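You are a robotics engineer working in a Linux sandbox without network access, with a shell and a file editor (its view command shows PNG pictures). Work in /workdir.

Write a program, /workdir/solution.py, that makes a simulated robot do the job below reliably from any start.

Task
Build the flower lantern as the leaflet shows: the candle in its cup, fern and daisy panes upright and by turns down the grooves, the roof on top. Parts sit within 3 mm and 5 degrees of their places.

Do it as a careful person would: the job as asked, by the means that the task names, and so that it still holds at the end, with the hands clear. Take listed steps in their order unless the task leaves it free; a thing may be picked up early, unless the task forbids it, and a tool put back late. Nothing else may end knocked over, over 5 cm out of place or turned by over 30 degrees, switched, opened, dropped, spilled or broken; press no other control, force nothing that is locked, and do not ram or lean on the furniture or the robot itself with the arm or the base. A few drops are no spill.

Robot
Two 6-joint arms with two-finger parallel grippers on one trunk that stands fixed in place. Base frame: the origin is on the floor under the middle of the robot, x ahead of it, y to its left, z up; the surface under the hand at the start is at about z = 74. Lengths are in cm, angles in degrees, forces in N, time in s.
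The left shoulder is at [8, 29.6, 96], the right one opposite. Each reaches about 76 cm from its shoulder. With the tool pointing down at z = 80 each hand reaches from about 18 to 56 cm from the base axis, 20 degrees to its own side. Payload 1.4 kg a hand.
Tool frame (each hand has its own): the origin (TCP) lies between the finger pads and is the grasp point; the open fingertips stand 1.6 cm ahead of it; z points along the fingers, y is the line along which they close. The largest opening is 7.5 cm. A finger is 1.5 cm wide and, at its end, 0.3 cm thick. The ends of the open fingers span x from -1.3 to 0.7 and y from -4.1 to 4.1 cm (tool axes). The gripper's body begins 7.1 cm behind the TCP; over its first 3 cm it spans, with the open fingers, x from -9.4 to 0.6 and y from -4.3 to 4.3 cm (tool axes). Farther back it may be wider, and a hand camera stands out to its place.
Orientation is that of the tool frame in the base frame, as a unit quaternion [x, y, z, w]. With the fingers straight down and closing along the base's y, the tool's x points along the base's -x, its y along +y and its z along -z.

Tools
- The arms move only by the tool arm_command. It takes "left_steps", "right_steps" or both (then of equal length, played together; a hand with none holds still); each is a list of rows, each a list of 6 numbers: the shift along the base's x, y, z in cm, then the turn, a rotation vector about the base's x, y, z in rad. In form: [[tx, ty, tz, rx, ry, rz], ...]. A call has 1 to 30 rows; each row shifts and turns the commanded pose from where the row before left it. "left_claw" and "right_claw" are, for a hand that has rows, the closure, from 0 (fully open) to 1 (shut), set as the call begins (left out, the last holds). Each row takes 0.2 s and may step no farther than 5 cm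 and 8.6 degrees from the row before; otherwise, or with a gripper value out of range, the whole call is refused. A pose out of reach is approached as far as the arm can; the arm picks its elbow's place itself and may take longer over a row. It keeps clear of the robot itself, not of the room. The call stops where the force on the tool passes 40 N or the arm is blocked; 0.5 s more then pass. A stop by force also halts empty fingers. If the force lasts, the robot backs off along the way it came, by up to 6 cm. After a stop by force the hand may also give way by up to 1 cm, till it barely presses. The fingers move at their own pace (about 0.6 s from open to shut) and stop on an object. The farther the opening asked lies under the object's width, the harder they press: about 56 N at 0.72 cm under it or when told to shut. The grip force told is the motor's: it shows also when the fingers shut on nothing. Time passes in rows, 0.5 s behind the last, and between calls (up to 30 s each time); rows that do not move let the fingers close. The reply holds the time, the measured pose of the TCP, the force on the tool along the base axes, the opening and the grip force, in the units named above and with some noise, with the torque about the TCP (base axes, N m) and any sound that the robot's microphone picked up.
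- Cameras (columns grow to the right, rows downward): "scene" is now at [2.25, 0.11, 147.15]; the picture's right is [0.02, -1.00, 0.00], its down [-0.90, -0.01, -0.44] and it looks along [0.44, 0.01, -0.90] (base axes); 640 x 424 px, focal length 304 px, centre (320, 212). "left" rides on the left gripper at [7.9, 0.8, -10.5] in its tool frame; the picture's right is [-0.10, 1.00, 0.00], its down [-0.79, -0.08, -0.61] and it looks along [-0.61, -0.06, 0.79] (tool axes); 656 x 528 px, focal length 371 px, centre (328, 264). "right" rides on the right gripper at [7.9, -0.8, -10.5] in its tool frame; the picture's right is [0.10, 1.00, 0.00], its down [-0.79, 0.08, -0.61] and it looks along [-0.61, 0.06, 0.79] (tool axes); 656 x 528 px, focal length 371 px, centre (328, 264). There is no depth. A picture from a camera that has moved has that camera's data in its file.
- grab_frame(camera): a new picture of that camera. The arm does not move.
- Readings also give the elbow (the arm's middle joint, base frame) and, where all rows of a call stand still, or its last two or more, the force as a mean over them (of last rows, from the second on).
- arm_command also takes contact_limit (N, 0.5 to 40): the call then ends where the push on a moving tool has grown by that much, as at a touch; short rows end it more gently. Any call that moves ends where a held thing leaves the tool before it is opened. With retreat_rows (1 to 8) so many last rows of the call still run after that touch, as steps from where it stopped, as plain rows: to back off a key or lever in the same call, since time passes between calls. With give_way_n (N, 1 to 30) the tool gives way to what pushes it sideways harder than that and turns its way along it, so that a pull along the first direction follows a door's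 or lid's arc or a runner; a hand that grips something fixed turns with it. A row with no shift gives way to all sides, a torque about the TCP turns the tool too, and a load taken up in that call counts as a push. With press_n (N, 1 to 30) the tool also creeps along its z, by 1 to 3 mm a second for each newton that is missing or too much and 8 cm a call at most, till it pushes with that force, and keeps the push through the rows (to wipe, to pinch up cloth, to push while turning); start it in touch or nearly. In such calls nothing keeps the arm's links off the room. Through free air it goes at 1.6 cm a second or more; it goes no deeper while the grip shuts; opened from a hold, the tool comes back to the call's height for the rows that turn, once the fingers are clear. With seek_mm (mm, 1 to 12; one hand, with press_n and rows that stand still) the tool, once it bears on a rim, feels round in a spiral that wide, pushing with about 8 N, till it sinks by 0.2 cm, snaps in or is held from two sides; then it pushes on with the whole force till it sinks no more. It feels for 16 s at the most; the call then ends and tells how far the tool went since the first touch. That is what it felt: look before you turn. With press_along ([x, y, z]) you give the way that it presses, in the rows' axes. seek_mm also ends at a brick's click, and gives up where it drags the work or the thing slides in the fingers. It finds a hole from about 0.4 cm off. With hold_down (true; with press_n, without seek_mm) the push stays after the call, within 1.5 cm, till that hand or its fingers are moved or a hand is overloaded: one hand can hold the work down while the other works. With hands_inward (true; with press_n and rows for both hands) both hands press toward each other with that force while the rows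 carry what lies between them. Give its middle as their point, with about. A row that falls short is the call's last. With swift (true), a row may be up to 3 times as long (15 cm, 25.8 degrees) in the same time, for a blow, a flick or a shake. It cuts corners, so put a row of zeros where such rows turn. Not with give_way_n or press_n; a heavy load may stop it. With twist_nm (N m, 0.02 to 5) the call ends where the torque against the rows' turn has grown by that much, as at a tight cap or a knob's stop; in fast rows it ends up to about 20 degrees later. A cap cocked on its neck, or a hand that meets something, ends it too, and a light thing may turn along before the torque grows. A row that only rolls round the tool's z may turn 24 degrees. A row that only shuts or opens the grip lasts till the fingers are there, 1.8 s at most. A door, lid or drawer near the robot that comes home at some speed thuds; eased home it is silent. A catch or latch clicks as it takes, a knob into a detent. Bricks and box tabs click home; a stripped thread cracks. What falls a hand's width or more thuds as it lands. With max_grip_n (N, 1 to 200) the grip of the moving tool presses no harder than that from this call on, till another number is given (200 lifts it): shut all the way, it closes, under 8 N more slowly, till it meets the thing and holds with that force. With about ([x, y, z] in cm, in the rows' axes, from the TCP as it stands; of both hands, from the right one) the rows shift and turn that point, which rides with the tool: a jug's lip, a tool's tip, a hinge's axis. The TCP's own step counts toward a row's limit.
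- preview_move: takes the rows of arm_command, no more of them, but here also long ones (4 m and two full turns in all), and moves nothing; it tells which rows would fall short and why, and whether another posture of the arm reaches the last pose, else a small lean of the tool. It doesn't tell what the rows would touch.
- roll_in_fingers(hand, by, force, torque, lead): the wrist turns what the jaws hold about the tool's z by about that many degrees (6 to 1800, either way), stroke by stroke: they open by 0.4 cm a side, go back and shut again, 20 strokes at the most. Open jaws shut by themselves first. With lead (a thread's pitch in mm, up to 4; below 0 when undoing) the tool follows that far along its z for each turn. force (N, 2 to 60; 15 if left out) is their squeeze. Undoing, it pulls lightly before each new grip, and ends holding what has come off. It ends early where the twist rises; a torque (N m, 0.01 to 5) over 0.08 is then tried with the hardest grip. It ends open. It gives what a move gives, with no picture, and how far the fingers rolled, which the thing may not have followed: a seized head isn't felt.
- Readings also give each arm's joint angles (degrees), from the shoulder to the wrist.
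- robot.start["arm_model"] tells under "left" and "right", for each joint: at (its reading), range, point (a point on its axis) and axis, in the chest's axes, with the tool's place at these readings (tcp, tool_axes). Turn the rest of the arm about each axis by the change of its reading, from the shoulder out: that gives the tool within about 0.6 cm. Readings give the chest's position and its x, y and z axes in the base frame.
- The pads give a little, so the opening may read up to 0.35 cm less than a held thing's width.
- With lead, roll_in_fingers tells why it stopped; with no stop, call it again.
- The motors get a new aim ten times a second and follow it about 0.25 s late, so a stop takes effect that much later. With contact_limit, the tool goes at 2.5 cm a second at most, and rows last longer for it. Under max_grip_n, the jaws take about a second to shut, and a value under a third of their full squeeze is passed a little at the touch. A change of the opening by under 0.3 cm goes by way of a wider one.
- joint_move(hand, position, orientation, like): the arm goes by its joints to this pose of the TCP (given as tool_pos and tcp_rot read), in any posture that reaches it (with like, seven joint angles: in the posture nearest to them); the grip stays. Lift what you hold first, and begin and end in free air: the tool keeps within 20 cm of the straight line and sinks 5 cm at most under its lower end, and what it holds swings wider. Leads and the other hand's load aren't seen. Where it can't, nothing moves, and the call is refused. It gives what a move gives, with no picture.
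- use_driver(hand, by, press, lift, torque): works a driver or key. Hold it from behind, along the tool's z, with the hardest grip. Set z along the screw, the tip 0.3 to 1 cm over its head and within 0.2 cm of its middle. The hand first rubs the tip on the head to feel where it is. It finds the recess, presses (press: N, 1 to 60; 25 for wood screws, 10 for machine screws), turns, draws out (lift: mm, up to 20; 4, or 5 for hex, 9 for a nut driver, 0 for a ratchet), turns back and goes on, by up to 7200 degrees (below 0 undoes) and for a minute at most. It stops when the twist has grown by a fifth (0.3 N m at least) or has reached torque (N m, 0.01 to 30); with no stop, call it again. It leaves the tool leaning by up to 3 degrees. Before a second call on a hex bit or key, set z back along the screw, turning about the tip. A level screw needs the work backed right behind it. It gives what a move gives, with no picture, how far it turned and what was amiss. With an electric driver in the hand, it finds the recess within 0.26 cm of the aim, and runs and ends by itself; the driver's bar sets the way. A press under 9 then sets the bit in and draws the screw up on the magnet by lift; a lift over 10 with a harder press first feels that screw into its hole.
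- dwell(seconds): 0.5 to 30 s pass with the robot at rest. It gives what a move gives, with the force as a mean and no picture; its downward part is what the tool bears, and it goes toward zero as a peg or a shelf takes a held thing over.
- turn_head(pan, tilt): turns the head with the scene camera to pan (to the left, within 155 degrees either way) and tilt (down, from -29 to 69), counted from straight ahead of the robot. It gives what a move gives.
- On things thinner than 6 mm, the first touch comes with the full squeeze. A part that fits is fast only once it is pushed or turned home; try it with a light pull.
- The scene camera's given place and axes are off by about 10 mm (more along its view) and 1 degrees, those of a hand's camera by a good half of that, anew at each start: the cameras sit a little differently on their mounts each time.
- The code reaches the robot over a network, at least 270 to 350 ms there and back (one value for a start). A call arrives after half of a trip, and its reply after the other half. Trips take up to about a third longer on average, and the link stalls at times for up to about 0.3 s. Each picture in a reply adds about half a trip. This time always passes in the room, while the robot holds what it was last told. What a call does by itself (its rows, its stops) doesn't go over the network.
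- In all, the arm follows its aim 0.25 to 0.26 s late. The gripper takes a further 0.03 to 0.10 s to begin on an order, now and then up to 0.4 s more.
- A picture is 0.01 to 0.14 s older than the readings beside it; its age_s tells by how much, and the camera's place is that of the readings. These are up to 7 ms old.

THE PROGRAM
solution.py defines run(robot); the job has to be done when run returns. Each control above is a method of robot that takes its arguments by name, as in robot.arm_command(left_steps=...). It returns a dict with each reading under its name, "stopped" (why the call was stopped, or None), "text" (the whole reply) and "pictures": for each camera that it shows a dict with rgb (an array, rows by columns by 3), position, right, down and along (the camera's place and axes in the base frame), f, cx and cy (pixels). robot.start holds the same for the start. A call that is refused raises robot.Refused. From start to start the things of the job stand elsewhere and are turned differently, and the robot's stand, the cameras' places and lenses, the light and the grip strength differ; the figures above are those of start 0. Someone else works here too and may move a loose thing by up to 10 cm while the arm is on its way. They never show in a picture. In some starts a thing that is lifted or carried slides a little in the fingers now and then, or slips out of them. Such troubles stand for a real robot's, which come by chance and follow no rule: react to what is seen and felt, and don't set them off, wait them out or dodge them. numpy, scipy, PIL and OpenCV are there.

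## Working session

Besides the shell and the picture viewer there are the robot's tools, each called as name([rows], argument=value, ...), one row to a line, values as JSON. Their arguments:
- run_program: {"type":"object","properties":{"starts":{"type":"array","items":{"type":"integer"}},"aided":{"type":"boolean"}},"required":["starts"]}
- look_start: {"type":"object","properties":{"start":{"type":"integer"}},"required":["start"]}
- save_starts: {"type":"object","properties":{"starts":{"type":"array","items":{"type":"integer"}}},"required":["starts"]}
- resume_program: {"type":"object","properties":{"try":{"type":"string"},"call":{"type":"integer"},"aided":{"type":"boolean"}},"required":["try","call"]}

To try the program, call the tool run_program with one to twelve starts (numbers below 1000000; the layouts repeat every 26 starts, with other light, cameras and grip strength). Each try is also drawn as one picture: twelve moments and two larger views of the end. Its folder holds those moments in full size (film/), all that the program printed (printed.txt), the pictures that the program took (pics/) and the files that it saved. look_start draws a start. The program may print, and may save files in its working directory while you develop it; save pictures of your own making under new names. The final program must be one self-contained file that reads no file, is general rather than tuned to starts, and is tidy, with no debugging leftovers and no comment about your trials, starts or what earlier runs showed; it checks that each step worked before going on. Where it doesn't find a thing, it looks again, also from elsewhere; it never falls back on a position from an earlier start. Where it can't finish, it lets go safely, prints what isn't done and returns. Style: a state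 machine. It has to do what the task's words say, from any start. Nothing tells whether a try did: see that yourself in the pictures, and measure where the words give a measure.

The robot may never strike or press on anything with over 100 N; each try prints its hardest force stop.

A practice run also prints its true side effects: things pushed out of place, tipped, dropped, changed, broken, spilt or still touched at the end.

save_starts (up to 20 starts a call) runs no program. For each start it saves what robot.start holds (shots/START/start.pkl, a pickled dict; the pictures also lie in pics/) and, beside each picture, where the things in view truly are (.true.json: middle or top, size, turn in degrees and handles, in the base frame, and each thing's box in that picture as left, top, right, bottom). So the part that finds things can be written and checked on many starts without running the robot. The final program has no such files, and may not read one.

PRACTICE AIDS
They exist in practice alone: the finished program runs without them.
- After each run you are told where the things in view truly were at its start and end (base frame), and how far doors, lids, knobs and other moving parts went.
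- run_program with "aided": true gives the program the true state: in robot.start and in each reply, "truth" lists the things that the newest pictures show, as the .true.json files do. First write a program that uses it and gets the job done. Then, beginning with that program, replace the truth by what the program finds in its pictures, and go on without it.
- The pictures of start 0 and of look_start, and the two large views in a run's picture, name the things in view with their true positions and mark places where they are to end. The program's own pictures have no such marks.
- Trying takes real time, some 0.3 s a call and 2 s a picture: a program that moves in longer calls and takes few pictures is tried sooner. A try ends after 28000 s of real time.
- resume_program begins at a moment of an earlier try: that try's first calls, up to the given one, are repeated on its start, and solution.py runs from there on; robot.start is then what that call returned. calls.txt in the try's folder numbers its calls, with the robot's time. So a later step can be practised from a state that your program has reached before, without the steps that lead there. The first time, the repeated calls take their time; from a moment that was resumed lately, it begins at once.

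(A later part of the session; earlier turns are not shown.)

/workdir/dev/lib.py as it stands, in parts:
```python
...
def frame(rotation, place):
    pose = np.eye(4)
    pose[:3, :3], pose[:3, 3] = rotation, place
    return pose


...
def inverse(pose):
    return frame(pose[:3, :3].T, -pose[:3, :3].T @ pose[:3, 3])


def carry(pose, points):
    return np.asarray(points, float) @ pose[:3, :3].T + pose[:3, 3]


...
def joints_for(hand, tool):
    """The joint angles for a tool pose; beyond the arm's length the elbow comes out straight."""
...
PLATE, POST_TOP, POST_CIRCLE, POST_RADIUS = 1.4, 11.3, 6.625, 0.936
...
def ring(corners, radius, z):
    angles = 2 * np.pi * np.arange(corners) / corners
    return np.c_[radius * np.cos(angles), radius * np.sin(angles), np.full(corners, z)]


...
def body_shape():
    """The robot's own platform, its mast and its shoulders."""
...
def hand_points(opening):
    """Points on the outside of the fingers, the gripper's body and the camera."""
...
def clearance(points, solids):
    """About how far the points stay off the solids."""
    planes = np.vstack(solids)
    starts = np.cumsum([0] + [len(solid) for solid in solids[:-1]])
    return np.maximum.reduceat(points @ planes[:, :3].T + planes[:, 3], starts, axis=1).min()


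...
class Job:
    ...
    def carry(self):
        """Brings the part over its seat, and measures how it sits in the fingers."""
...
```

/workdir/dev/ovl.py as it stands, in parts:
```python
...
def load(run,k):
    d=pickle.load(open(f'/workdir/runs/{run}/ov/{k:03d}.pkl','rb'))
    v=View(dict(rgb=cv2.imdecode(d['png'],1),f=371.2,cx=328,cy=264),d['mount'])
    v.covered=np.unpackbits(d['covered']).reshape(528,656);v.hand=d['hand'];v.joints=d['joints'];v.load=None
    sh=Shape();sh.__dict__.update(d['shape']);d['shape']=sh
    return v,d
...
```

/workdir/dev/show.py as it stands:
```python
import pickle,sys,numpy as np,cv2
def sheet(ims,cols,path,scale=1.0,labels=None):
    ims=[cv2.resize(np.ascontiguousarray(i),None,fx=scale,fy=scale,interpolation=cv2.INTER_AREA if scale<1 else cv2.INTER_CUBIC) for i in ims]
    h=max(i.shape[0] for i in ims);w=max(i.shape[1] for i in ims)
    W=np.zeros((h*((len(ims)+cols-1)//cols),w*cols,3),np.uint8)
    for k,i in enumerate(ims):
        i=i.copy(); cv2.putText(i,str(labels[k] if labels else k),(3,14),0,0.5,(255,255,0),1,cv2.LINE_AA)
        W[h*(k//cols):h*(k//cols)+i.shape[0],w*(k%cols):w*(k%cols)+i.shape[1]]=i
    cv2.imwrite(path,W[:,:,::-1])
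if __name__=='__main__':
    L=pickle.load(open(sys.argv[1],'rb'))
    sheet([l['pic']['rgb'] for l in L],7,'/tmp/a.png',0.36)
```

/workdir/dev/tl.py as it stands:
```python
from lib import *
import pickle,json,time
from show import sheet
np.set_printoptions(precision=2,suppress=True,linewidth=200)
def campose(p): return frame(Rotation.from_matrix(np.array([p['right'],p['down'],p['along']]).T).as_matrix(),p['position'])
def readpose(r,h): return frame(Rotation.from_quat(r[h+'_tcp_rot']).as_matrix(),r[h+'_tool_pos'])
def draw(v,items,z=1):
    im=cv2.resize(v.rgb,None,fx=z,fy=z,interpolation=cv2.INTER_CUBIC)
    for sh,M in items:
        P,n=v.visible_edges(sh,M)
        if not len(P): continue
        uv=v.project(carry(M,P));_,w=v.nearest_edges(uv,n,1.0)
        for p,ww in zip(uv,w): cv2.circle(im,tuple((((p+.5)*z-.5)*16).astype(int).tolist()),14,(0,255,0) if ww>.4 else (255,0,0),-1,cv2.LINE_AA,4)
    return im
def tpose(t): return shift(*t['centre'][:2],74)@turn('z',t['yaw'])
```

```bash
cd /workdir && cut -c1-170 runs/018_start15/log.txt | sed -n 1,140p; ls runs/018_start15 runs/018_start15/film
```

```text
WAKE call 0 t0 real0
SURVEY call 2 t10 real12
  search l base none
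  [1] search l rack s0.76 t0.80 n139 0.0 0.0 0.0 0.0 0.0 0.0
  search l roof none
  search l candle none
  search l base none
  [2] track l rack s0.63 t0.87 n316 0.5 0.3 1.6 -0.9 -0.6 0.1
  [3] track l rack s0.63 t0.87 n316 0.5 0.3 1.6 -0.9 -0.7 0.1
  [4] search l roof s0.72 t0.93 n198 0.0 0.0 0.0 0.0 0.0 0.0
  [5] search l candle s0.76 t0.98 n35 0.0 0.0 0.0 0.0 0.0 0.0
  [6] search r base s0.85 t0.96 n596 0.0 0.0 0.0 0.0 0.0 0.0
  [7] track r rack s0.74 t0.97 n143 9.8 1.8 -0.2 0.4 0.0 1.3
  [8] track r roof s0.79 t0.98 n141 -0.4 5.7 0.7 0.1 -0.0 -0.3
SORT_PANES call 9 t48 real99
  [9] track r base s0.78 t0.96 n635 -2.2 0.1 0.4 0.1 0.3 -0.0
  [10] track r rack s0.73 t0.88 n203 0.9 0.3 0.9 0.3 0.1 0.3
  [11] track r base s0.79 t0.94 n671 -0.9 -0.4 0.3 -0.0 0.4 -0.2
  [12] track r rack s0.73 t0.89 n248 1.1 1.5 2.1 0.1 0.3 -0.1
  [13] track l base s0.70 t0.95 n559 6.7 -5.3 10.4 0.5 -0.8 -0.1
  [14] track l roof s0.78 t0.92 n181 1.8 -2.6 1.6 -0.2 -0.3 -0.1
  [15] track l base s0.69 t0.94 n562 2.6 -0.2 3.9 0.6 -0.1 0.0
  [16] track l roof s0.73 t0.92 n144 1.6 -0.4 1.6 -0.4 -0.6 0.1
  [17] track l base s0.65 t0.83 n427 -1.9 -0.3 6.0 0.9 0.2 0.2
  [18] track l base s0.65 t0.82 n428 -1.8 -0.3 6.0 0.9 0.2 0.2
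  [19] track l base s0.68 t0.85 n446 0.1 3.6 1.7 0.5 0.4 0.3
  [20] track l base s0.68 t0.85 n446 0.1 3.5 1.7 0.5 0.4 0.3
  [21] track l base s0.66 t0.70 n536 -3.1 -0.5 -1.7 -0.0 0.7 0.1
  [22] track l base s0.65 t0.71 n535 -3.1 -0.4 -1.7 0.0 0.7 0.2
  [23] track l rack s0.63 t0.81 n297 -1.7 -1.0 1.9 -0.1 0.2 0.3
  [24] track l rack s0.63 t0.81 n302 -1.7 -1.0 1.9 -0.1 0.2 0.3
  [25] track l roof s0.68 t0.80 n128 -0.6 -0.3 -2.0 0.2 0.1 -0.0
  [26] track l roof s0.66 t0.77 n125 -0.3 -2.4 -2.8 0.2 0.1 0.6
  [27] track l base s0.68 t0.96 n257 -2.3 -0.2 -0.1 0.2 0.4 -0.3
  [28] track l rack s0.64 t0.86 n205 0.2 1.0 1.6 0.3 0.1 -0.2
  [29] track l rack s0.64 t0.86 n205 0.2 1.0 1.6 0.3 0.1 -0.2
CHOOSE call 26 t108 real207
PLAN candle right key candle groove None tilt 15 margin 6.0
APPROACH call 26 t108 real210
  [30] track r candle s0.81 t0.97 n55 -7.8 -6.4 1.0 -0.1 0.4 0.0
  [31] track r candle s0.79 t1.00 n56 -0.8 -0.3 0.4 -0.2 0.7 -0.1
GRASP call 32 t130 real234
  [32] track r candle s0.87 t1.00 n42 -0.1 -0.2 0.4 0.0 0.1 0.1
LIFT call 36 t140 real245
    TRUE battery candle [20.6, -28.4, 79.6] y144.0 t1
PUT_BACK call 37 t142 real248
SET_DOWN call 37 t142 real248
    TRUE battery candle [25.9, -18.0, 80.9] y-111.0 t1
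    move True True [-0.6  0.1 16.6  0.2  0.1 -0. ] sag [  1.1  -0.  -13.3  -0.1  -0.2  -0. ]
    STOP 40 stopped in row 8 (right hand): the force on the tool changed by as much as was asked; the commanded pose now lies on the row's line, as far along as the tool 
    move False False [-2.5 -0.2 38.4 -0.1  0.6  0.1] sag [  1.1  -0.  -13.3  -0.1  -0.2  -0. ]
    TRUE battery candle [26.3, -22.8, 75.9] y-170.0 t90
  [33] track r candle s0.18 t0.77 n57 -31.5 -12.2 -1.6 0.0 0.2 -0.8
  [34] track r candle s0.18 t0.73 n57 -33.2 -11.6 -0.9 0.0 0.0 -0.4
The candle is not where it was.
SURVEY call 44 t161 real278
  [35] track r base s0.86 t0.93 n461 -1.5 1.7 -0.1 0.0 0.2 0.0
  [36] track r rack s0.78 t0.86 n174 -0.1 1.4 0.6 0.1 0.2 -0.1
  [37] track r roof s0.79 t0.94 n104 -0.2 0.8 0.1 0.1 0.2 -0.1
  search r candle none
  [38] track r base s0.86 t0.94 n580 1.0 -1.2 -1.1 -0.1 -0.1 -0.1
  [39] track r rack s0.74 t0.96 n131 1.8 2.1 -1.1 0.1 -0.1 -0.3
  [40] track r roof s0.81 t1.00 n143 1.1 -1.2 0.3 -0.0 -0.2 -0.2
  search r candle none
  [41] track r base s0.80 t0.92 n521 -3.4 0.5 -0.3 0.0 0.2 0.2
  search r candle none
  [42] track l base s0.67 t0.95 n528 -1.0 1.7 -1.8 0.3 0.3 -0.1
  [43] track l base s0.66 t0.95 n528 -1.0 1.7 -1.8 0.3 0.3 -0.1
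  [44] track l rack s0.76 t0.81 n131 -1.1 2.1 0.7 0.4 0.2 -0.1
  search l candle none
  [45] track l base s0.68 t0.76 n553 -1.7 -0.3 -2.2 0.0 0.5 0.2
  [46] track l base s0.68 t0.76 n553 -1.6 -0.4 -2.4 0.1 0.4 0.2
  [47] track l rack s0.63 t0.82 n306 -1.4 0.4 1.3 -0.2 0.1 0.2
  [48] track l rack s0.64 t0.81 n305 -1.3 0.4 1.2 -0.3 -0.0 0.2
  [49] track l roof s0.78 t0.90 n161 -0.4 -0.1 -1.2 -0.0 0.2 0.1
  search l candle none
  search l candle none
  [50] track l base s0.71 t0.97 n591 -0.4 -1.1 -0.1 -0.1 0.0 -0.3
  search l candle none
  [51] track r base s0.79 t0.97 n232 -2.2 -1.8 -1.4 -0.4 -0.1 0.4
  [52] track r roof s0.72 t0.99 n123 0.1 -0.7 0.9 -0.1 -0.1 0.2
  search r candle none
  [53] track r base s0.85 t0.96 n414 -1.5 1.8 0.3 0.3 0.2 0.4
  [54] track r rack s0.76 t0.77 n195 -0.1 0.1 1.9 0.3 0.2 0.2
  search r candle none
  [55] track r base s0.83 t0.95 n571 -1.7 2.5 0.1 0.2 0.2 0.2
  [56] track r rack s0.73 t0.74 n274 -1.0 0.2 1.8 0.1 0.2 0.2
  search r candle none
  [57] track r base s0.82 t0.96 n406 1.1 -3.0 -0.8 -0.2 0.1 -0.2
  [58] track r roof s0.85 t0.94 n176 0.6 -1.9 0.4 -0.0 -0.0 -0.1
  search r candle none
  [59] track r base s0.82 t0.91 n473 -2.1 -1.2 -2.0 -0.3 0.2 0.1
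  [60] track r rack s0.81 t0.79 n246 1.5 -0.4 -1.6 -0.0 -0.1 -0.1
  [61] track r roof s0.82 t0.97 n128 -1.2 -0.4 0.4 -0.0 0.1 -0.1
  search r candle none
  [62] track l base s0.69 t0.90 n595 0.3 -1.4 0.4 -0.1 0.0 -0.1
  search l candle none
  [63] track l rack s0.64 t0.81 n181 -2.3 2.2 2.4 0.3 0.3 0.1
  [64] track l rack s0.65 t0.81 n180 -2.3 2.2 2.4 0.1 0.1 0.1
  search l candle none
  [65] track l base s0.69 t0.71 n215 -2.1 0.7 -2.4 0.2 0.4 -0.0
  [66] track l rack s0.62 t0.83 n301 -1.9 0.3 0.5 -0.2 0.1 0.1
  [67] track l rack s0.62 t0.81 n300 -1.9 0.3 0.6 -0.3 0.0 0.1
  search l candle none
The candle is nowhere to be seen.
SURVEY call 77 t272 real455
  [68] track l base s0.77 t0.93 n434 0.7 -3.4 1.6 -0.5 -0.0 -0.1
  [69] track l roof s0.80 t0.98 n189 -0.0 -2.5 2.1 -0.2 0.0 -0.0
  search l candle none
  [70] track l base s0.66 t0.95 n528 -1.2 2.5 -2.5 0.1 0.4 0.2
  [71] track l base s0.66 t0.95 n528 -1.2 2.5 -2.4 0.1 0.4 0.2
  [72] track l rack s0.75 t0.81 n130 -1.2 1.2 0.2 0.3 0.2 0.1
  search l candle none
  [73] track l base s0.67 t0.80 n554 -2.3 -1.9 -1.5 -0.1 0.4 -0.0
  [74] track l base s0.67 t0.80 n553 -2.2 -2.0 -1.6 -0.1 0.4 0.0
  [75] track l rack s0.63 t0.83 n305 0.0 -0.6 1.0 -0.3 -0.1 0.1
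  [76] track l rack s0.63 t0.83 n304 0.0 -0.6 1.0 -0.4 -0.1 0.1
  [77] track l roof s0.77 t0.89 n161 -1.0 -0.6 -0.4 -0.1 0.1 -0.0
  search l candle none
  [78] track r base s0.85 t0.95 n584 -0.5 1.8 -0.4 0.1 -0.0 0.1
  [79] track r rack s0.75 t0.96 n128 0.2 1.2 0.3 0.2 0.0 -0.1
  [80] track r roof s0.79 t1.00 n140 1.4 1.6 0.2 0.1 -0.2 0.1
  search r candle none
  [81] track r base s0.81 t0.94 n523 -1.9 0.3 -0.7 -0.1 0.3 -0.1
  search r candle none
  [82] track r base s0.78 t0.97 n243 0.9 -2.2 -2.0 -0.4 -0.1 -0.2
  [83] track r roof s0.73 t1.00 n123 0.1 -1.1 0.6 -0.1 -0.1 -0.1
  search r candle none
  [84] track r base s0.85 t0.95 n418 -2.1 2.1 0.4 0.3 0.2 0.3
  [85] track r rack s0.77 t0.77 n198 -0.6 0.0 1.9 0.3 0.2 0.2
  search r candle none
  search l candle none
  [86] track l base s0.70 t0.96 n589 -1.0 -1.7 -0.1 -0.2 0.0 -0.3
  [87] track l roof s0.79 t0.95 n101 -0.7 -0.7 0.5 -0.0 0.1 -0.1
  search l candle none
  [88] track l base s0.69 t0.91 n589 -0.8 -3.1 0.3 -0.2 0.0 -0.2
  search l candle none
  [89] track l rack s0.66 t0.81 n182 -2.6 2.0 2.1 0.3 0.3 0.2
  [90] track l rack s0.66 t0.81 n182 -2.6 1.9 2.1 0.1 0.1 0.2
  search l candle none
runs/018_start15:
calls.txt
film
film.png
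log.txt
ov
pics
printed.txt
solution.py
trace.pkl

runs/018_start15/film:
00_0s.png
01_29s.png
02_60s.png
03_78s.png
04_96s.png
05_126s.png
06_161s.png
07_207s.png
08_246s.png
09_298s.png
10_353s.png
11_402s.png
```

```bash
cd /workdir && sed -n 34,46p runs/018_start15/calls.txt | cut -c1-600; cd dev; python3 - <<'E'
import pickle,numpy as np
from tl import *
TR=pickle.load(open('../runs/018_start15/trace.pkl','rb'))
for t in TR:
    if 30<=t[0]<=44:
        P=frame(Rotation.from_quat(t[4]).as_matrix(),t[3]);j=joints_for(t[2],P)
        print(t[0],t[1],t[2],t[3],t[5],t[6],j.round(1),'room',clearance(carry(P,hand_points(round(t[5],1))),body_shape().solids).round(2), 'z',P[:3,2].round(2),'x',P[:3,0].round(2))
E
```

```text
34 137.1 s arm_command
35 137.4 s grab_frame
36 139.8 s arm_command
37 141.5 s arm_command
38 148.6 s arm_command
39 150.3 s arm_command
40 152.8 s arm_command
41 154.6 s arm_command
42 156.7 s arm_command
43 160.8 s arm_command
44 161.2 s grab_frame
45 164.6 s arm_command
46 165.0 s grab_frame
31 130.4 right [20.27, -28.26, 82.05] 6.17 [-0.4, -0.8, -0.6] [-13.    6.2 143.6  43.   81.   32.3] room 0.19 z [-0.18  0.2  -0.96] x [-0.67  0.7   0.27]
33 134.2 right [20.12, -28.19, 77.97] 6.17 [-0.8, 0.5, 0.6] [-13.   15.9 146.3  31.3  81.   32.5] room 0.09 z [-0.19  0.2  -0.96] x [-0.66  0.7   0.28]
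34 137.1 right [20.38, -28.23, 77.55] 6.17 [-0.8, 0.0, -0.4] [-12.9  17.  146.1  30.   81.   32.6] room 0.33 z [-0.18  0.2  -0.96] x [-0.66  0.7   0.27]
36 139.8 right [20.39, -28.24, 77.55] 3.61 [-1.0, 0.6, -0.2] [-13.   17.1 146.1  30.   80.9  32.5] room 0.53 z [-0.18  0.2  -0.96] x [-0.66  0.7   0.27]
37 141.5 right [20.47, -28.26, 80.01] 3.61 [0.2, 0.4, -0.6] [-13.   10.8 144.9  37.   80.9  32.5] room 1.19 z [-0.18  0.2  -0.96] x [-0.66  0.7   0.27]
38 148.6 right [25.61, -17.98, 81.09] 3.61 [-3.4, -1.8, 13.9] [ 38.5  26.7 117.9  50.2  94.5 -20. ] room 4.49 z [-0.15 -0.22 -0.96] x [-0.49 -0.83  0.27]
39 150.3 right [25.72, -18.0, 81.0] 3.61 [-2.8, -1.4, 12.1] [ 38.2  26.3 118.4  49.4  94.3 -20.3] room 4.35 z [-0.15 -0.21 -0.97] x [-0.5  -0.83  0.25]
40 152.8 right [25.53, -18.03, 81.18] 3.61 [-0.8, 0.0, 1.8] [ 38.4  26.3 118.2  50.2  94.2 -20.3] room 4.55 z [-0.15 -0.21 -0.96] x [-0.49 -0.83  0.26]
41 154.6 right [25.72, -17.9, 81.02] 4.8 [0.1, -0.4, -0.7] [ 38.3  26.3 118.3  49.4  94.2 -20.3] room 4.35 z [-0.14 -0.21 -0.97] x [-0.49 -0.83  0.25]
42 156.7 right [25.96, -17.79, 88.38] 4.8 [-0.5, -0.4, -1.0] [ 38.3  17.3 111.2  64.8  94.3 -20.4] room 5.79 z [-0.13 -0.2  -0.97] x [-0.5  -0.83  0.24]
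43 160.8 right [19.36, -16.89, 92.91] 4.8 [2.3, 0.0, 0.4] [ 44.1 -22.4 133.1  57.6  99.8  42.5] room 3.86 z [ 0.26  0.02 -0.97] x [-0.97 -0.01 -0.26]
```

```bash
cd /workdir && grep -n -B2 -A12 "missed" runs/018_start11/log.txt | cut -c1-230 | sed -n 1,90p
```

```text
49-    STOP 40 stopped in row 8 (left hand): the force on the tool changed by as much as was asked; the commanded pose now lies on the row's line, as far along as the tool got
50-    move False False [-1.8  2.1 22.7  0.4  0.1 -0.1] sag [-0.3 -0.2  1.8 -0.1 -0.1 -0. ]
51:The grip on the candle missed.
52-CHOOSE call 42 t166 real278
53-PLAN candle right key candle groove None tilt 10 margin 6.0
54-APPROACH call 42 t166 real283
55-    move True True [ 1.3 -5.  -2.6 -0.1 -0.3  0.6] sag [-1.2  4.2  2.3  0.1  0.3 -0.5]
56-  [32] track r candle s0.88 t0.91 n55 -2.9 1.9 1.3 0.3 0.4 0.1
57-  [33] track r candle s0.83 t0.94 n55 -2.0 1.9 1.2 0.3 0.3 0.1
58-GRASP call 49 t188 real308
59-    move False True [-0.1  0.3 23.9  0.1 -0.  -0.1] sag [-1.   4.3  2.4 -0.   0.3 -0.5]
60:The grip on the candle missed.
61-CHOOSE call 53 t198 real319
62-PLAN candle left key candle groove None tilt 10 margin 6.0
63-APPROACH call 53 t198 real325
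64-  [34] track l candle s0.87 t0.97 n56 -1.0 -0.5 0.3 -0.1 0.3 -0.0
65-  [35] track l candle s0.85 t0.95 n56 -0.4 -0.0 0.7 0.0 0.2 0.0
66-GRASP call 59 t219 real350
67-    STOP 60 stopped in row 9 (left hand): the force on the tool changed by as much as was asked; the commanded pose now lies on the row's line, as far along as the tool got
68-    move False False [-1.2 -0.6 21.7 -0.2  0.1 -0. ] sag [-0.8  0.6  1.   0.2  0.1  0. ]
69:The grip on the candle missed.
70-CHOOSE call 62 t227 real358
71-PLAN candle left key candle groove None tilt 29 margin 6.0
72-APPROACH call 62 t227 real363
73-  [36] track l candle s0.80 t0.98 n49 0.7 -3.4 1.4 -0.5 0.0 -0.1
74-  [37] track l candle s0.71 t0.98 n57 1.0 -1.4 0.9 -0.2 0.1 -0.0
75-GRASP call 67 t242 real381
76-  [38] track l candle s0.65 t0.98 n57 -0.0 -1.7 -0.1 -0.2 0.1 -0.1
77-  [39] track l candle s0.65 t0.98 n57 -0.1 -1.8 -0.2 -0.0 0.2 -0.0
78-LIFT call 71 t253 real394
79-    TRUE battery candle [22.5, 6.9, 79.8] y109.0 t0
80-CARRY call 72 t254 real396
81-    TRUE battery candle [35.1, 8.7, 90.7] y-167.0 t0
```

```bash
cd /workdir/dev; export OMP_NUM_THREADS=1 OPENBLAS_NUM_THREADS=1; python3 - <<'E'
import pickle,numpy as np
from tl import *
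for run,ks in (('018_start15',(38,39,40)),('018_start11',(40,50,51,60))):
  TR=pickle.load(open(f'../runs/{run}/trace.pkl','rb'))
  for t in TR:
    if t[0] in ks:
        P=frame(Rotation.from_quat(t[4]).as_matrix(),t[3])
        b=[x for x in t[7] if 'base' in x['name']]
        print(run,t[0],t[2],t[3],t[5],t[6],[(x['name'],x['centre'],x['yaw']) for x in b])
        if b:
            B=tpose(b[0])
            tops=carry(B,ring(6,POST_CIRCLE,POST_TOP))
            print(carry(inverse(P),tops))
E
```

```text
018_start15 38 right [25.61, -17.98, 81.09] 3.61 [-3.4, -1.8, 13.9] [('lantern base', [35.3, -7.2, 79.6], -83.0)]
[[ -7.54  -6.75  -6.57]
 [-13.46  -9.22  -8.25]
 [-18.5   -5.13  -9.57]
 [-17.63   1.43  -9.22]
 [-11.72   3.9   -7.54]
 [ -6.67  -0.19  -6.22]]
018_start15 39 right [25.72, -18.0, 81.0] 3.61 [-2.8, -1.4, 12.1] [('lantern base', [35.3, -7.2, 79.6], -83.0)]
[[ -7.56  -6.65  -6.55]
 [-13.49  -9.12  -8.16]
 [-18.55  -5.04  -9.42]
 [-17.68   1.52  -9.08]
 [-11.75   3.99  -7.48]
 [ -6.69  -0.09  -6.21]]
018_start15 40 right [25.53, -18.03, 81.18] 3.61 [-0.8, 0.0, 1.8] [('lantern base', [35.3, -7.2, 79.6], -83.0)]
[[ -7.64  -6.79  -6.51]
 [-13.55  -9.28  -8.18]
 [-18.61  -5.21  -9.47]
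 [-17.77   1.35  -9.09]
 [-11.86   3.84  -7.42]
 [ -6.8   -0.23  -6.13]]
018_start11 40 left [22.73, 8.45, 80.69] 6.22 [0.7, -0.2, 1.0] [('lantern base', [34.9, 8.9, 79.6], -93.0)]
[[-11.29  -3.51  -7.7 ]
 [-16.45   0.53  -8.64]
 [-15.69   7.08  -7.98]
 [ -9.76   9.58  -6.38]
 [ -4.6    5.54  -5.45]
 [ -5.36  -1.01  -6.11]]
018_start11 50 right [22.17, 7.93, 80.62] 6.2 [-1.2, -2.0, 9.8] [('lantern base', [34.9, 8.9, 79.6], -93.0)]
[[-12.39  -1.07  -7.24]
 [-16.88   3.73  -8.02]
 [-15.06  10.08  -7.52]
 [ -8.74  11.62  -6.24]
 [ -4.25   6.81  -5.46]
 [ -6.08   0.47  -5.96]]
018_start11 51 right [22.2, 7.95, 80.62] 6.19 [-2.9, -3.7, 8.0] [('lantern base', [34.9, 8.9, 79.6], -93.0)]
[[-12.36  -1.09  -7.25]
 [-16.84   3.73  -8.05]
 [-15.    10.07  -7.56]
 [ -8.68  11.6   -6.28]
 [ -4.21   6.78  -5.48]
 [ -6.05   0.44  -5.97]]
018_start11 60 left [22.81, 8.2, 80.6] 6.22 [0.5, -0.1, 0.8] [('lantern base', [34.9, 9.0, 79.6], -93.0)]
[[-11.15  -3.27  -7.67]
 [-16.32   0.77  -8.63]
 [-15.56   7.32  -8.04]
 [ -9.63   9.84  -6.48]
 [ -4.47   5.81  -5.52]
 [ -5.22  -0.74  -6.11]]
```

View /workdir/runs/018_start15/film/06_161s.png

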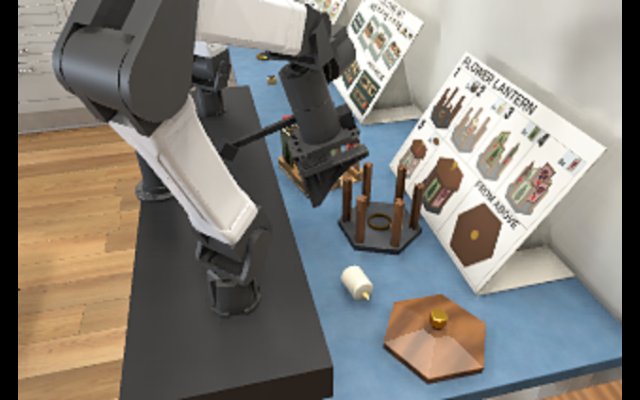

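```bash
cd /workdir && grep -n -B16 -A60 "slipped" runs/018_start5/log.txt | cut -c1-200 | sed -n 1,120p; grep -n "TRUE lantern base" runs/018_start5/log.txt
```

```text
264-  [84] track r base s0.76 t0.86 n388 1.7 2.2 0.8 0.1 -0.2 0.0
265-  [85] find_part r base s0.91 t0.83 n42 -0.4 -0.0 0.6 -0.3 -0.4 0.5
266-CHOOSE call 193 t507 real811
267-PLAN roof right key roof groove None tilt 10 margin 6.0
268-APPROACH call 193 t507 real813
269-  [86] track r roof s0.81 t0.98 n130 -0.2 -3.5 -0.5 -0.4 0.4 -0.1
270-  [87] track r roof s0.81 t0.98 n137 -0.5 -1.7 -0.6 -0.3 0.4 -0.0
271-GRASP call 198 t520 real829
272-  [88] track r roof s0.77 t0.97 n143 -0.5 -0.8 -0.6 -0.3 0.2 -0.0
273-LIFT call 202 t529 real840
274-    TRUE lantern roof [33.7, -37.3, 79.0] y0.0 t1
275-CARRY call 203 t531 real842
276-    STOP 204 stopped in row 8 (right hand): the held thing left the tool; the commanded pose is now the measured one
277-    TRUE lantern roof [33.5, -37.5, 76.7] y2.0 t0
278-    move False True [ -20.3 -105.7    3.4    0.1    0.3   -5.2] sag [ 1.6 -1.5  1.8  0.  -0.3  0.1]
279-DROPPED call 204 t534 real844
280:The roof has slipped out of the fingers.
281-VERIFY call 206 t537 real847
282-  [89] track r base s0.73 t0.89 n151 0.9 1.7 1.5 0.1 0.1 0.0
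283-  [90] find_part r base s0.34 t0.18 n187 0.6 0.9 11.2 -0.9 0.2 -0.5
284-  [91] track r base s0.79 t0.90 n124 0.1 1.4 1.9 0.3 -0.1 0.2
285-  [92] find_part r base s0.33 t0.10 n170 1.3 2.7 3.6 3.1 3.3 1.6
286-  [93] track r base s0.77 t0.88 n122 -1.3 -1.6 -0.1 0.0 0.3 -0.0
287-  [94] find_part r base s0.34 t0.21 n167 -2.1 2.6 10.4 -0.6 1.7 0.5
288-SEEK call 212 t550 real872
289-The roof is not where it was.
290-SURVEY call 212 t550 real872
291-  [95] track r base s0.80 t0.90 n211 -0.4 -4.7 -2.1 -0.3 0.3 -0.2
292-  [96] search r roof s0.83 t1.00 n189 0.0 0.0 0.0 0.0 0.0 0.0
293-CHOOSE call 214 t557 real883
294-PLAN roof right key roof groove None tilt 10 margin 6.0
295-APPROACH call 214 t557 real885
296-    move True True [-2.2 -2.8  1.3  0.1  0.1  0.1] sag [ 3.5  1.   0.7 -0.  -0.3 -0. ]
297-  [97] track r roof s0.81 t0.98 n134 -1.7 1.5 -0.5 -0.0 0.2 0.2
298-  [98] track r roof s0.79 t0.97 n139 -0.8 0.2 -0.4 -0.2 0.2 -0.1
299-GRASP call 219 t569 real900
300-  [99] track r roof s0.78 t0.96 n143 -0.5 -0.0 -0.2 -0.2 0.1 0.0
301-LIFT call 223 t578 real911
302-    TRUE lantern roof [32.8, -37.4, 77.0] y2.0 t1
303-CARRY call 224 t580 real914
304-    TRUE lantern roof [36.3, -25.5, 87.9] y6.0 t1
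305-    move True True [-0.7 -0.6 -3.1 -0.1  0.6  0. ] sag [ 4.2  1.7  4.   0.2 -0.8 -0.4]
306-  [100] check_load r  s0.18 t0.61 n118 0.9 -0.1 -2.2 -0.1 0.3 -0.2
307-  [101] track r base s0.72 t0.84 n135 1.0 -0.3 0.1 0.0 -0.3 -0.1
308-ENTER call 226 t585 real926
309-    TRUE lantern base [34.7, -2.9, 79.6] y-176.0 t0
310-    TRUE battery candle [34.6, -3.0, 78.6] y-21.0 t0
311-    TRUE fern pane [29.5, -0.4, 80.4] y-115.0 t0
312-    TRUE daisy pane [39.8, -5.4, 80.4] y-116.0 t0
313-    TRUE fern pane [35.0, -8.6, 80.4] y-176.0 t0
314-    TRUE daisy pane [34.3, 2.8, 80.4] y4.0 t0
315-    TRUE fern pane [39.4, 0.3, 80.4] y-55.0 t0
316-    TRUE daisy pane [29.9, -6.1, 80.4] y-56.0 t0
317-    TRUE lantern roof [35.4, -16.2, 88.7] y4.0 t12
318-    TRUE pane stand [37.5, 12.2, 75.2] y-92.0 t0
319-    move False True [  2.6 -43.5   5.9 -10.5  -1.2  -0.9] sag [ 4.2  1.7  4.   0.2 -0.8 -0.4]
320-   off enter -1.5 -52.2 34.7 -10.6 -0.2 -0.9 F [ 1. -7.  2.] w 2.39
321-    TRUE lantern base [34.6, -2.2, 79.6] y-175.0 t0
322-    TRUE battery candle [34.6, -2.3, 78.6] y-21.0 t0
323-    TRUE fern pane [29.5, 0.3, 80.4] y-115.0 t0
324-    TRUE daisy pane [39.8, -4.7, 80.4] y-115.0 t0
325-    TRUE fern pane [35.0, -7.9, 80.4] y-176.0 t0
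326-    TRUE daisy pane [34.2, 3.4, 80.4] y5.0 t0
327-    TRUE fern pane [39.3, 1.1, 80.4] y-55.0 t0
328-    TRUE daisy pane [29.9, -5.4, 80.4] y-55.0 t0
329-    TRUE lantern roof [35.1, -15.7, 86.8] y5.0 t12
330-    TRUE pane stand [37.4, 12.9, 75.2] y-92.0 t0
331-    move False True [ -2.  -39.8   0.6  -9.5  -0.   -0.9] sag [ 4.2  1.7  4.   0.2 -0.8 -0.4]
332-    move False True [ -1.9 -39.5   0.6  -9.6   0.2  -0.9] sag [ 4.2  1.7  4.   0.2 -0.8 -0.4]
333-    move False True [ -2.  -39.5   0.4  -9.4   0.1  -0.9] sag [ 4.2  1.7  4.   0.2 -0.8 -0.4]
334-    TRUE daisy pane [34.2, 3.6, 80.4] y5.0 t0
335-    TRUE lantern roof [34.9, -15.6, 85.2] y5.0 t12
336-    TRUE pane stand [37.4, 13.1, 75.2] y-92.0 t0
337-   off enter -8.7 -45.7 -0.9 -9.5 1.6 -0.8 F [ 0. -6.  0.] w 2.39
338-LOWER call 232 t613 real977
339-   off lower -8.7 -45.7 -0.9 -9.5 1.6 -0.8 F [ 0. -6.  0.] w 2.39
340-    TRUE lantern roof [34.3, -18.2, 76.7] y-2.0 t0
309:    TRUE lantern base [34.7, -2.9, 79.6] y-176.0 t0
321:    TRUE lantern base [34.6, -2.2, 79.6] y-175.0 t0
```

```bash
cd /workdir && grep -n -A75 "^CHOOSE" runs/018_start2/log.txt | cut -c1-170 | sed -n 1,80p
```

```text
18:CHOOSE call 14 t50 real87
19-PLAN candle right key candle groove None tilt 23 margin 6.0
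20-APPROACH call 14 t50 real92
21-  [15] track r candle s0.87 t0.98 n57 -0.7 0.6 1.7 -0.1 0.1 0.1
22-  [16] track r candle s0.87 t0.98 n57 -0.8 0.3 1.1 -0.0 0.0 0.1
23-GRASP call 20 t72 real118
24-  [17] track r candle s0.77 t0.96 n57 -1.1 0.3 0.7 0.1 -0.1 0.2
25-LIFT call 24 t82 real130
26-    TRUE battery candle [29.5, -8.2, 79.8] y92.0 t0
27-CARRY call 25 t83 real133
28-    TRUE battery candle [43.0, 2.9, 90.6] y100.0 t0
29-  [18] check_load r  s0.81 t0.79 n41 -1.0 -0.1 -0.3 -0.1 -0.4 0.0
30-  [19] track r base s0.83 t0.94 n373 -0.7 1.2 0.2 0.1 0.1 -0.1
31-ENTER call 27 t88 real145
32-   off enter -1.7 -0.8 120.6 -0.1 -0.2 -0.2 F [2. 2. 0.] w 3.63
33-    TRUE battery candle [43.1, 3.0, 84.8] y100.0 t1
34-    move True True [ 0.4 -0.1 -2.9 -0.2  0.1 -0.2] sag [ 0.6  1.6  3.9  0.4 -0.4  0.2]
35-  [20] track r base s0.81 t0.96 n357 -1.0 0.8 0.0 0.1 0.1 -0.1
36-    TRUE battery candle [43.1, 3.1, 80.4] y100.0 t0
37-    move True True [ 0.2  0.6  2.9  0.1 -0.3  0.2] sag [ 0.4  1.   1.4  0.3 -0.2  0.1]
38-  [21] track r base s0.73 t0.91 n313 -1.1 0.8 0.1 0.1 0.0 -0.1
39-    TRUE battery candle [42.9, 3.0, 80.1] y100.0 t1
40-  [22] track r base s0.75 t0.93 n305 -0.7 0.5 0.0 0.1 0.0 -0.1
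41-    TRUE battery candle [43.3, 3.3, 79.4] y100.0 t1
42-   off enter 3.6 -1.4 7.9 -0.4 -1.0 -0.0 F [ 0. -1.  2.] w 3.63
43-WITHDRAW call 34 t109 real181
44-    TRUE battery candle [43.2, 3.3, 91.1] y100.0 t0
45-CARRY call 35 t112 real185
46-    TRUE battery candle [43.0, 3.1, 90.8] y100.0 t0
47-  [23] check_load r  s0.81 t0.79 n41 0.0 -0.0 -0.0 -0.0 0.1 -0.0
48-  [24] track r base s0.85 t0.95 n366 0.3 -0.2 -0.2 -0.0 -0.0 -0.0
49-ENTER call 37 t114 real192
50-   off enter 0.6 0.6 122.7 0.0 -0.2 -0.0 F [-1.  0. -0.] w 3.63
51-    TRUE battery candle [42.9, 3.0, 85.0] y100.0 t1
52-  [25] track r base s0.82 t0.97 n361 0.4 -0.3 0.0 0.0 -0.0 -0.1
53-    TRUE battery candle [43.1, 3.0, 80.1] y100.0 t0
54-  [26] track r base s0.74 t0.94 n308 -0.6 0.3 0.1 0.0 -0.0 -0.1
55-   off enter 3.8 -1.4 8.1 -0.4 -1.1 -0.0 F [1. 0. 0.] w 3.63
56-WITHDRAW call 42 t132 real219
57-    TRUE battery candle [43.2, 3.1, 90.9] y100.0 t0
58-CARRY call 43 t134 real223
59-  [27] check_load r  s0.80 t0.79 n41 0.1 0.0 -0.0 0.0 -0.1 0.0
60-  [28] track r base s0.83 t0.96 n367 -0.3 -0.0 -0.4 -0.0 0.0 0.1
61-ENTER call 45 t137 real231
62-   off enter 0.1 -0.9 123.7 -0.0 -0.2 -0.3 F [-2. -2. -0.] w 3.63
63-  [29] track r base s0.81 t0.97 n357 -0.0 0.2 -0.2 0.0 0.0 -0.0
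64-  [30] track r base s0.75 t0.93 n307 -0.8 0.7 0.3 0.1 -0.0 -0.0
65-  [31] track r base s0.76 t0.94 n306 -0.4 -0.0 0.1 0.0 -0.0 -0.1
66-    TRUE battery candle [43.1, 3.3, 79.4] y100.0 t0
67-   off enter 3.4 -0.3 8.2 -0.2 -0.7 -0.2 F [-0.  1.  4.] w 3.63
68-WITHDRAW call 52 t159 real270
69-CARRY call 53 t161 real273
70-  [32] check_load r  s0.80 t0.79 n41 -0.0 0.0 0.0 0.0 -0.0 -0.0
71-  [33] track r base s0.82 t0.96 n365 1.5 -0.7 -0.3 -0.1 0.0 -0.1
72-ENTER call 55 t164 real281
73-   off enter 0.8 1.1 123.6 0.1 -0.3 0.2 F [-0.  0.  0.] w 3.63
74-    TRUE battery candle [43.2, 3.0, 85.2] y100.0 t0
75-  [34] track r base s0.82 t0.93 n355 0.2 -0.3 -0.1 -0.0 -0.0 -0.1
76-    TRUE battery candle [43.2, 2.8, 80.1] y100.0 t1
77-  [35] track r base s0.73 t0.90 n304 -0.7 0.4 0.2 0.1 0.0 -0.0
78-  [36] track r base s0.73 t0.89 n306 -1.0 0.4 0.2 0.1 0.0 0.0
79-  [37] track r base s0.74 t0.91 n310 -0.5 0.2 -0.1 0.0 0.0 -0.0
80-   off enter 5.0 -1.1 8.5 -0.5 -1.0 0.1 F [1. 0. 1.] w 3.63
81-WITHDRAW call 64 t191 real329
82-    TRUE battery candle [43.3, 3.5, 91.0] y100.0 t1
83-CARRY call 65 t193 real333
84-    TRUE battery candle [43.0, 3.3, 90.7] y100.0 t0
85-  [38] check_load r  s0.79 t0.79 n41 0.1 -0.0 0.0 -0.0 -0.1 -0.0
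86-  [39] track r base s0.82 t0.95 n362 0.7 -0.4 -0.2 -0.1 0.0 -0.0
87-ENTER call 67 t196 real342
88-   off enter 2.5 1.9 122.1 0.1 -0.2 0.2 F [ 0. -1. -0.] w 3.63
89-    TRUE battery candle [42.9, 3.2, 85.1] y100.0 t0
90-  [40] track r base s0.83 t0.97 n356 0.8 -0.4 0.2 -0.0 0.0 -0.1
91-  [41] track r base s0.73 t0.93 n312 -0.2 -0.1 0.1 0.0 0.0 -0.1
92-    TRUE battery candle [43.2, 3.2, 80.1] y100.0 t0
93-  [42] track r base s0.73 t0.91 n294 -0.4 0.3 0.2 0.0 -0.0 -0.0
--
193:CHOOSE call 155 t437 real759
194-PLAN candle left key candle groove None tilt 23 margin 6.0
195-APPROACH call 155 t437 real762
```

```bash
cd /workdir/dev; export OMP_NUM_THREADS=1 OPENBLAS_NUM_THREADS=1; python3 - <<'E'
import pickle,numpy as np
from tl import *
TR=pickle.load(open(f'../runs/018_start5/trace.pkl','rb'))
for t in TR:
    if 198<=t[0]<=206 or 219<=t[0]<=234:
        P=frame(Rotation.from_quat(t[4]).as_matrix(),t[3])
        b=[x for x in t[7] if 'roof' in x['name']]
        print(t[0],t[1],t[2],t[3],t[5],t[6],[(x['centre'],x['tilt'],carry(inverse(P),x['centre']).round(1)) for x in b])
E
python3 - <<'E'
import cv2
ims=[cv2.imread(f'/workdir/runs/018_start5/ov/{k:03d}.jpg') for k in (99,100)]
cv2.imwrite('/tmp/a.png',cv2.resize(cv2.hconcat(ims),None,fx=.6,fy=.6,interpolation=cv2.INTER_AREA))
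E
sed -n 340,400p ../runs/018_start5/log.txt | cut -c1-150
```

```text
199 523.6 right [33.91, -37.68, 79.26] 5.49 [0.2, 0.0, 0.7] [([33.9, -37.4, 76.7], 0, array([0.5, 0.3, 2.5]))]
200 526.3 right [33.92, -37.65, 78.81] 5.49 [0.5, 0.3, 0.7] [([33.9, -37.4, 76.7], 0, array([0.4, 0.3, 2.1]))]
202 529.4 right [33.88, -37.64, 78.81] 2.51 [0.8, 0.6, 0.0] [([33.9, -37.4, 76.7], 0, array([0.4, 0.2, 2.1]))]
203 531.1 right [33.69, -37.61, 81.19] 2.51 [-0.3, -0.1, -2.7] [([33.7, -37.3, 79.0], 1, array([0.4, 0.3, 2.2]))]
204 533.5 right [34.83, -35.91, 92.75] 0.0 [1.6, -0.2, 1.2] [([33.5, -37.5, 76.7], 0, array([ 4.3, -1.6, 15.5]))]
205 535.4 right [34.72, -35.98, 92.71] 4.34 [1.5, 0.2, 0.4] [([33.5, -37.5, 76.7], 0, array([ 4.2, -1.5, 15.5]))]
206 537.0 right [34.46, -36.12, 98.36] 4.34 [-0.4, 0.8, -1.4] [([33.5, -37.5, 76.7], 0, array([ 5. , -1.4, 21.1]))]
220 572.6 right [33.39, -37.66, 79.25] 5.57 [-0.8, -0.4, 0.7] [([33.5, -37.5, 76.7], 0, array([0.4, 0.2, 2.5]))]
221 575.3 right [33.51, -37.76, 78.77] 5.57 [-0.1, 0.8, 0.1] [([33.5, -37.5, 76.7], 0, array([0.4, 0.3, 2. ]))]
223 578.2 right [33.47, -37.76, 78.78] 2.49 [1.3, 0.1, 0.7] [([33.5, -37.5, 76.7], 0, array([0.4, 0.3, 2. ]))]
224 580.4 right [33.24, -37.66, 81.1] 2.39 [0.1, 0.7, 0.1] [([32.8, -37.4, 77.0], 1, array([1.2, 0.3, 4. ]))]
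225 585.0 right [36.77, -25.36, 92.05] 2.39 [0.4, 0.3, -2.0] [([36.3, -25.5, 87.9], 1, array([ 1.2, -0.1,  4. ]))]
227 592.8 right [35.54, -14.6, 92.72] 2.39 [0.9, -6.7, 1.5] [([35.4, -16.2, 88.7], 12, array([ 1.1, -0.9,  4.1]))]
228 596.7 right [35.08, -14.23, 90.89] 2.39 [0.4, -5.5, -0.9] [([35.1, -15.7, 86.8], 12, array([ 0.9, -0.8,  4.2]))]
229 600.2 right [35.09, -14.2, 90.89] 2.39 [0.4, -5.6, 0.0] [([35.1, -15.7, 86.9], 12, array([ 0.8, -0.9,  4.1]))]
230 603.7 right [35.08, -14.2, 90.87] 2.39 [1.2, -6.0, 0.2] [([35.1, -15.7, 86.8], 12, array([ 0.9, -0.9,  4.2]))]
231 610.8 right [34.91, -14.1, 89.24] 2.39 [-0.9, -6.1, -2.4] [([34.9, -15.6, 85.2], 12, array([ 0.8, -0.8,  4.1]))]
232 612.9 right [34.91, -14.1, 89.17] 2.39 [0.4, -5.5, 0.4] [([34.9, -15.6, 85.1], 12, array([ 0.8, -0.9,  4.2]))]
233 614.5 right [35.06, -10.78, 89.12] 4.27 [0.1, -0.7, -0.6] [([34.3, -18.2, 76.7], 0, array([ 3.9, -7.1, 12. ]))]
234 616.2 right [35.19, -10.74, 94.89] 4.27 [0.0, 0.0, -0.7] [([34.3, -18.2, 76.7], 0, array([ 5.2, -7.1, 17.6]))]
    TRUE lantern roof [34.3, -18.2, 76.7] y-2.0 t0
VERIFY call 234 t616 real981
  [102] track r base s0.13 t0.25 n127 -2.9 3.6 0.8 0.3 0.1 0.3
  [103] track r base s0.16 t0.51 n118 18.2 -21.4 0.1 -0.0 -0.1 -1.9
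  [104] search r base s0.79 t0.86 n153 0.0 0.0 0.0 0.0 0.0 0.0
  [105] find_part r base s0.48 t0.36 n158 5.3 -1.4 -7.7 -3.2 3.2 -0.7
  [106] track r base s0.79 t0.83 n115 -0.6 2.1 0.4 0.1 0.0 -0.1
  [107] find_part r base s0.42 t0.24 n189 3.2 4.3 -2.2 -0.5 1.7 1.3
  [108] track r base s0.77 t0.93 n106 -0.8 -0.7 0.6 -0.1 -0.0 -0.3
  [109] find_part r base s0.33 t0.13 n171 -3.7 4.0 -8.4 -4.8 1.8 0.3
SEEK call 240 t633 real1018
The roof is not where it was.
SURVEY call 240 t633 real1018
  [110] search r roof s0.84 t0.99 n181 0.0 0.0 0.0 0.0 0.0 0.0
CHOOSE call 242 t640 real1027
PLAN roof right key roof groove None tilt 10 margin 6.0
APPROACH call 242 t640 real1030
  [111] track r roof s0.80 t0.96 n124 -1.5 1.7 -0.1 0.2 0.1 0.2
  [112] track r roof s0.78 t0.95 n139 -0.4 0.6 0.1 0.3 0.1 0.1
GRASP call 247 t653 real1047
  [113] track r roof s0.77 t0.93 n144 -0.4 0.3 -0.5 0.2 0.1 0.0
LIFT call 251 t664 real1059
    TRUE lantern roof [34.0, -18.3, 78.9] y-2.0 t1
CARRY call 252 t665 real1062
    TRUE lantern roof [47.9, -8.3, 89.4] y65.0 t1
    move True True [-2.7 -1.1 -7.2 -0.3  1.1 -0.1] sag [ 6.1  2.1  8.1  0.5 -1.1 -0.2]
  [114] check_load r  s0.79 t0.95 n123 0.4 -0.1 -0.3 -0.0 -0.2 -0.0
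  [115] track r base s0.76 t0.87 n129 -1.3 -1.4 0.9 0.5 -0.0 0.0
ENTER call 254 t671 real1075
    TRUE lantern roof [34.7, -2.2, 90.2] y65.0 t1
   off enter 0.5 -2.6 29.8 -0.5 0.1 0.1 F [ 2.  2. -2.] w 2.5
    TRUE lantern roof [34.4, -2.2, 88.7] y65.0 t0
    TRUE lantern roof [34.5, -2.1, 87.5] y65.0 t1
   off enter 0.8 -0.4 2.9 -0.2 -0.5 -0.1 F [ 1.  1. -2.] w 2.5
LOWER call 257 t686 real1094
   off lower 0.8 -0.4 2.9 -0.2 -0.5 -0.1 F [ 1.  1. -2.] w 2.5
    TRUE lantern roof [34.5, -2.1, 87.3] y65.0 t1
   off lower 0.8 -0.3 0.9 -0.2 -0.5 -0.1 F [1. 0. 2.] w 2.5
VERIFY call 260 t691 real1101
  [116] track r base s0.71 t0.86 n119 -0.2 2.2 1.8 0.4 0.3 0.2
  [117] find_part r base s0.77 t0.97 n177 -1.6 0.9 0.2 -0.3 0.1 -0.2
CHOOSE call 262 t693 real1108
FINISH call 262 t693 real1108
The lantern is built.
offsets [ 0.3  1.  -0.7  1.5  2.8 -0.4 -0.1 -0.2  0.1 -0.2 -0.1  0.1  1.2  0.4  0.1  0.1  0.1 -0.1] setbacks 3
```

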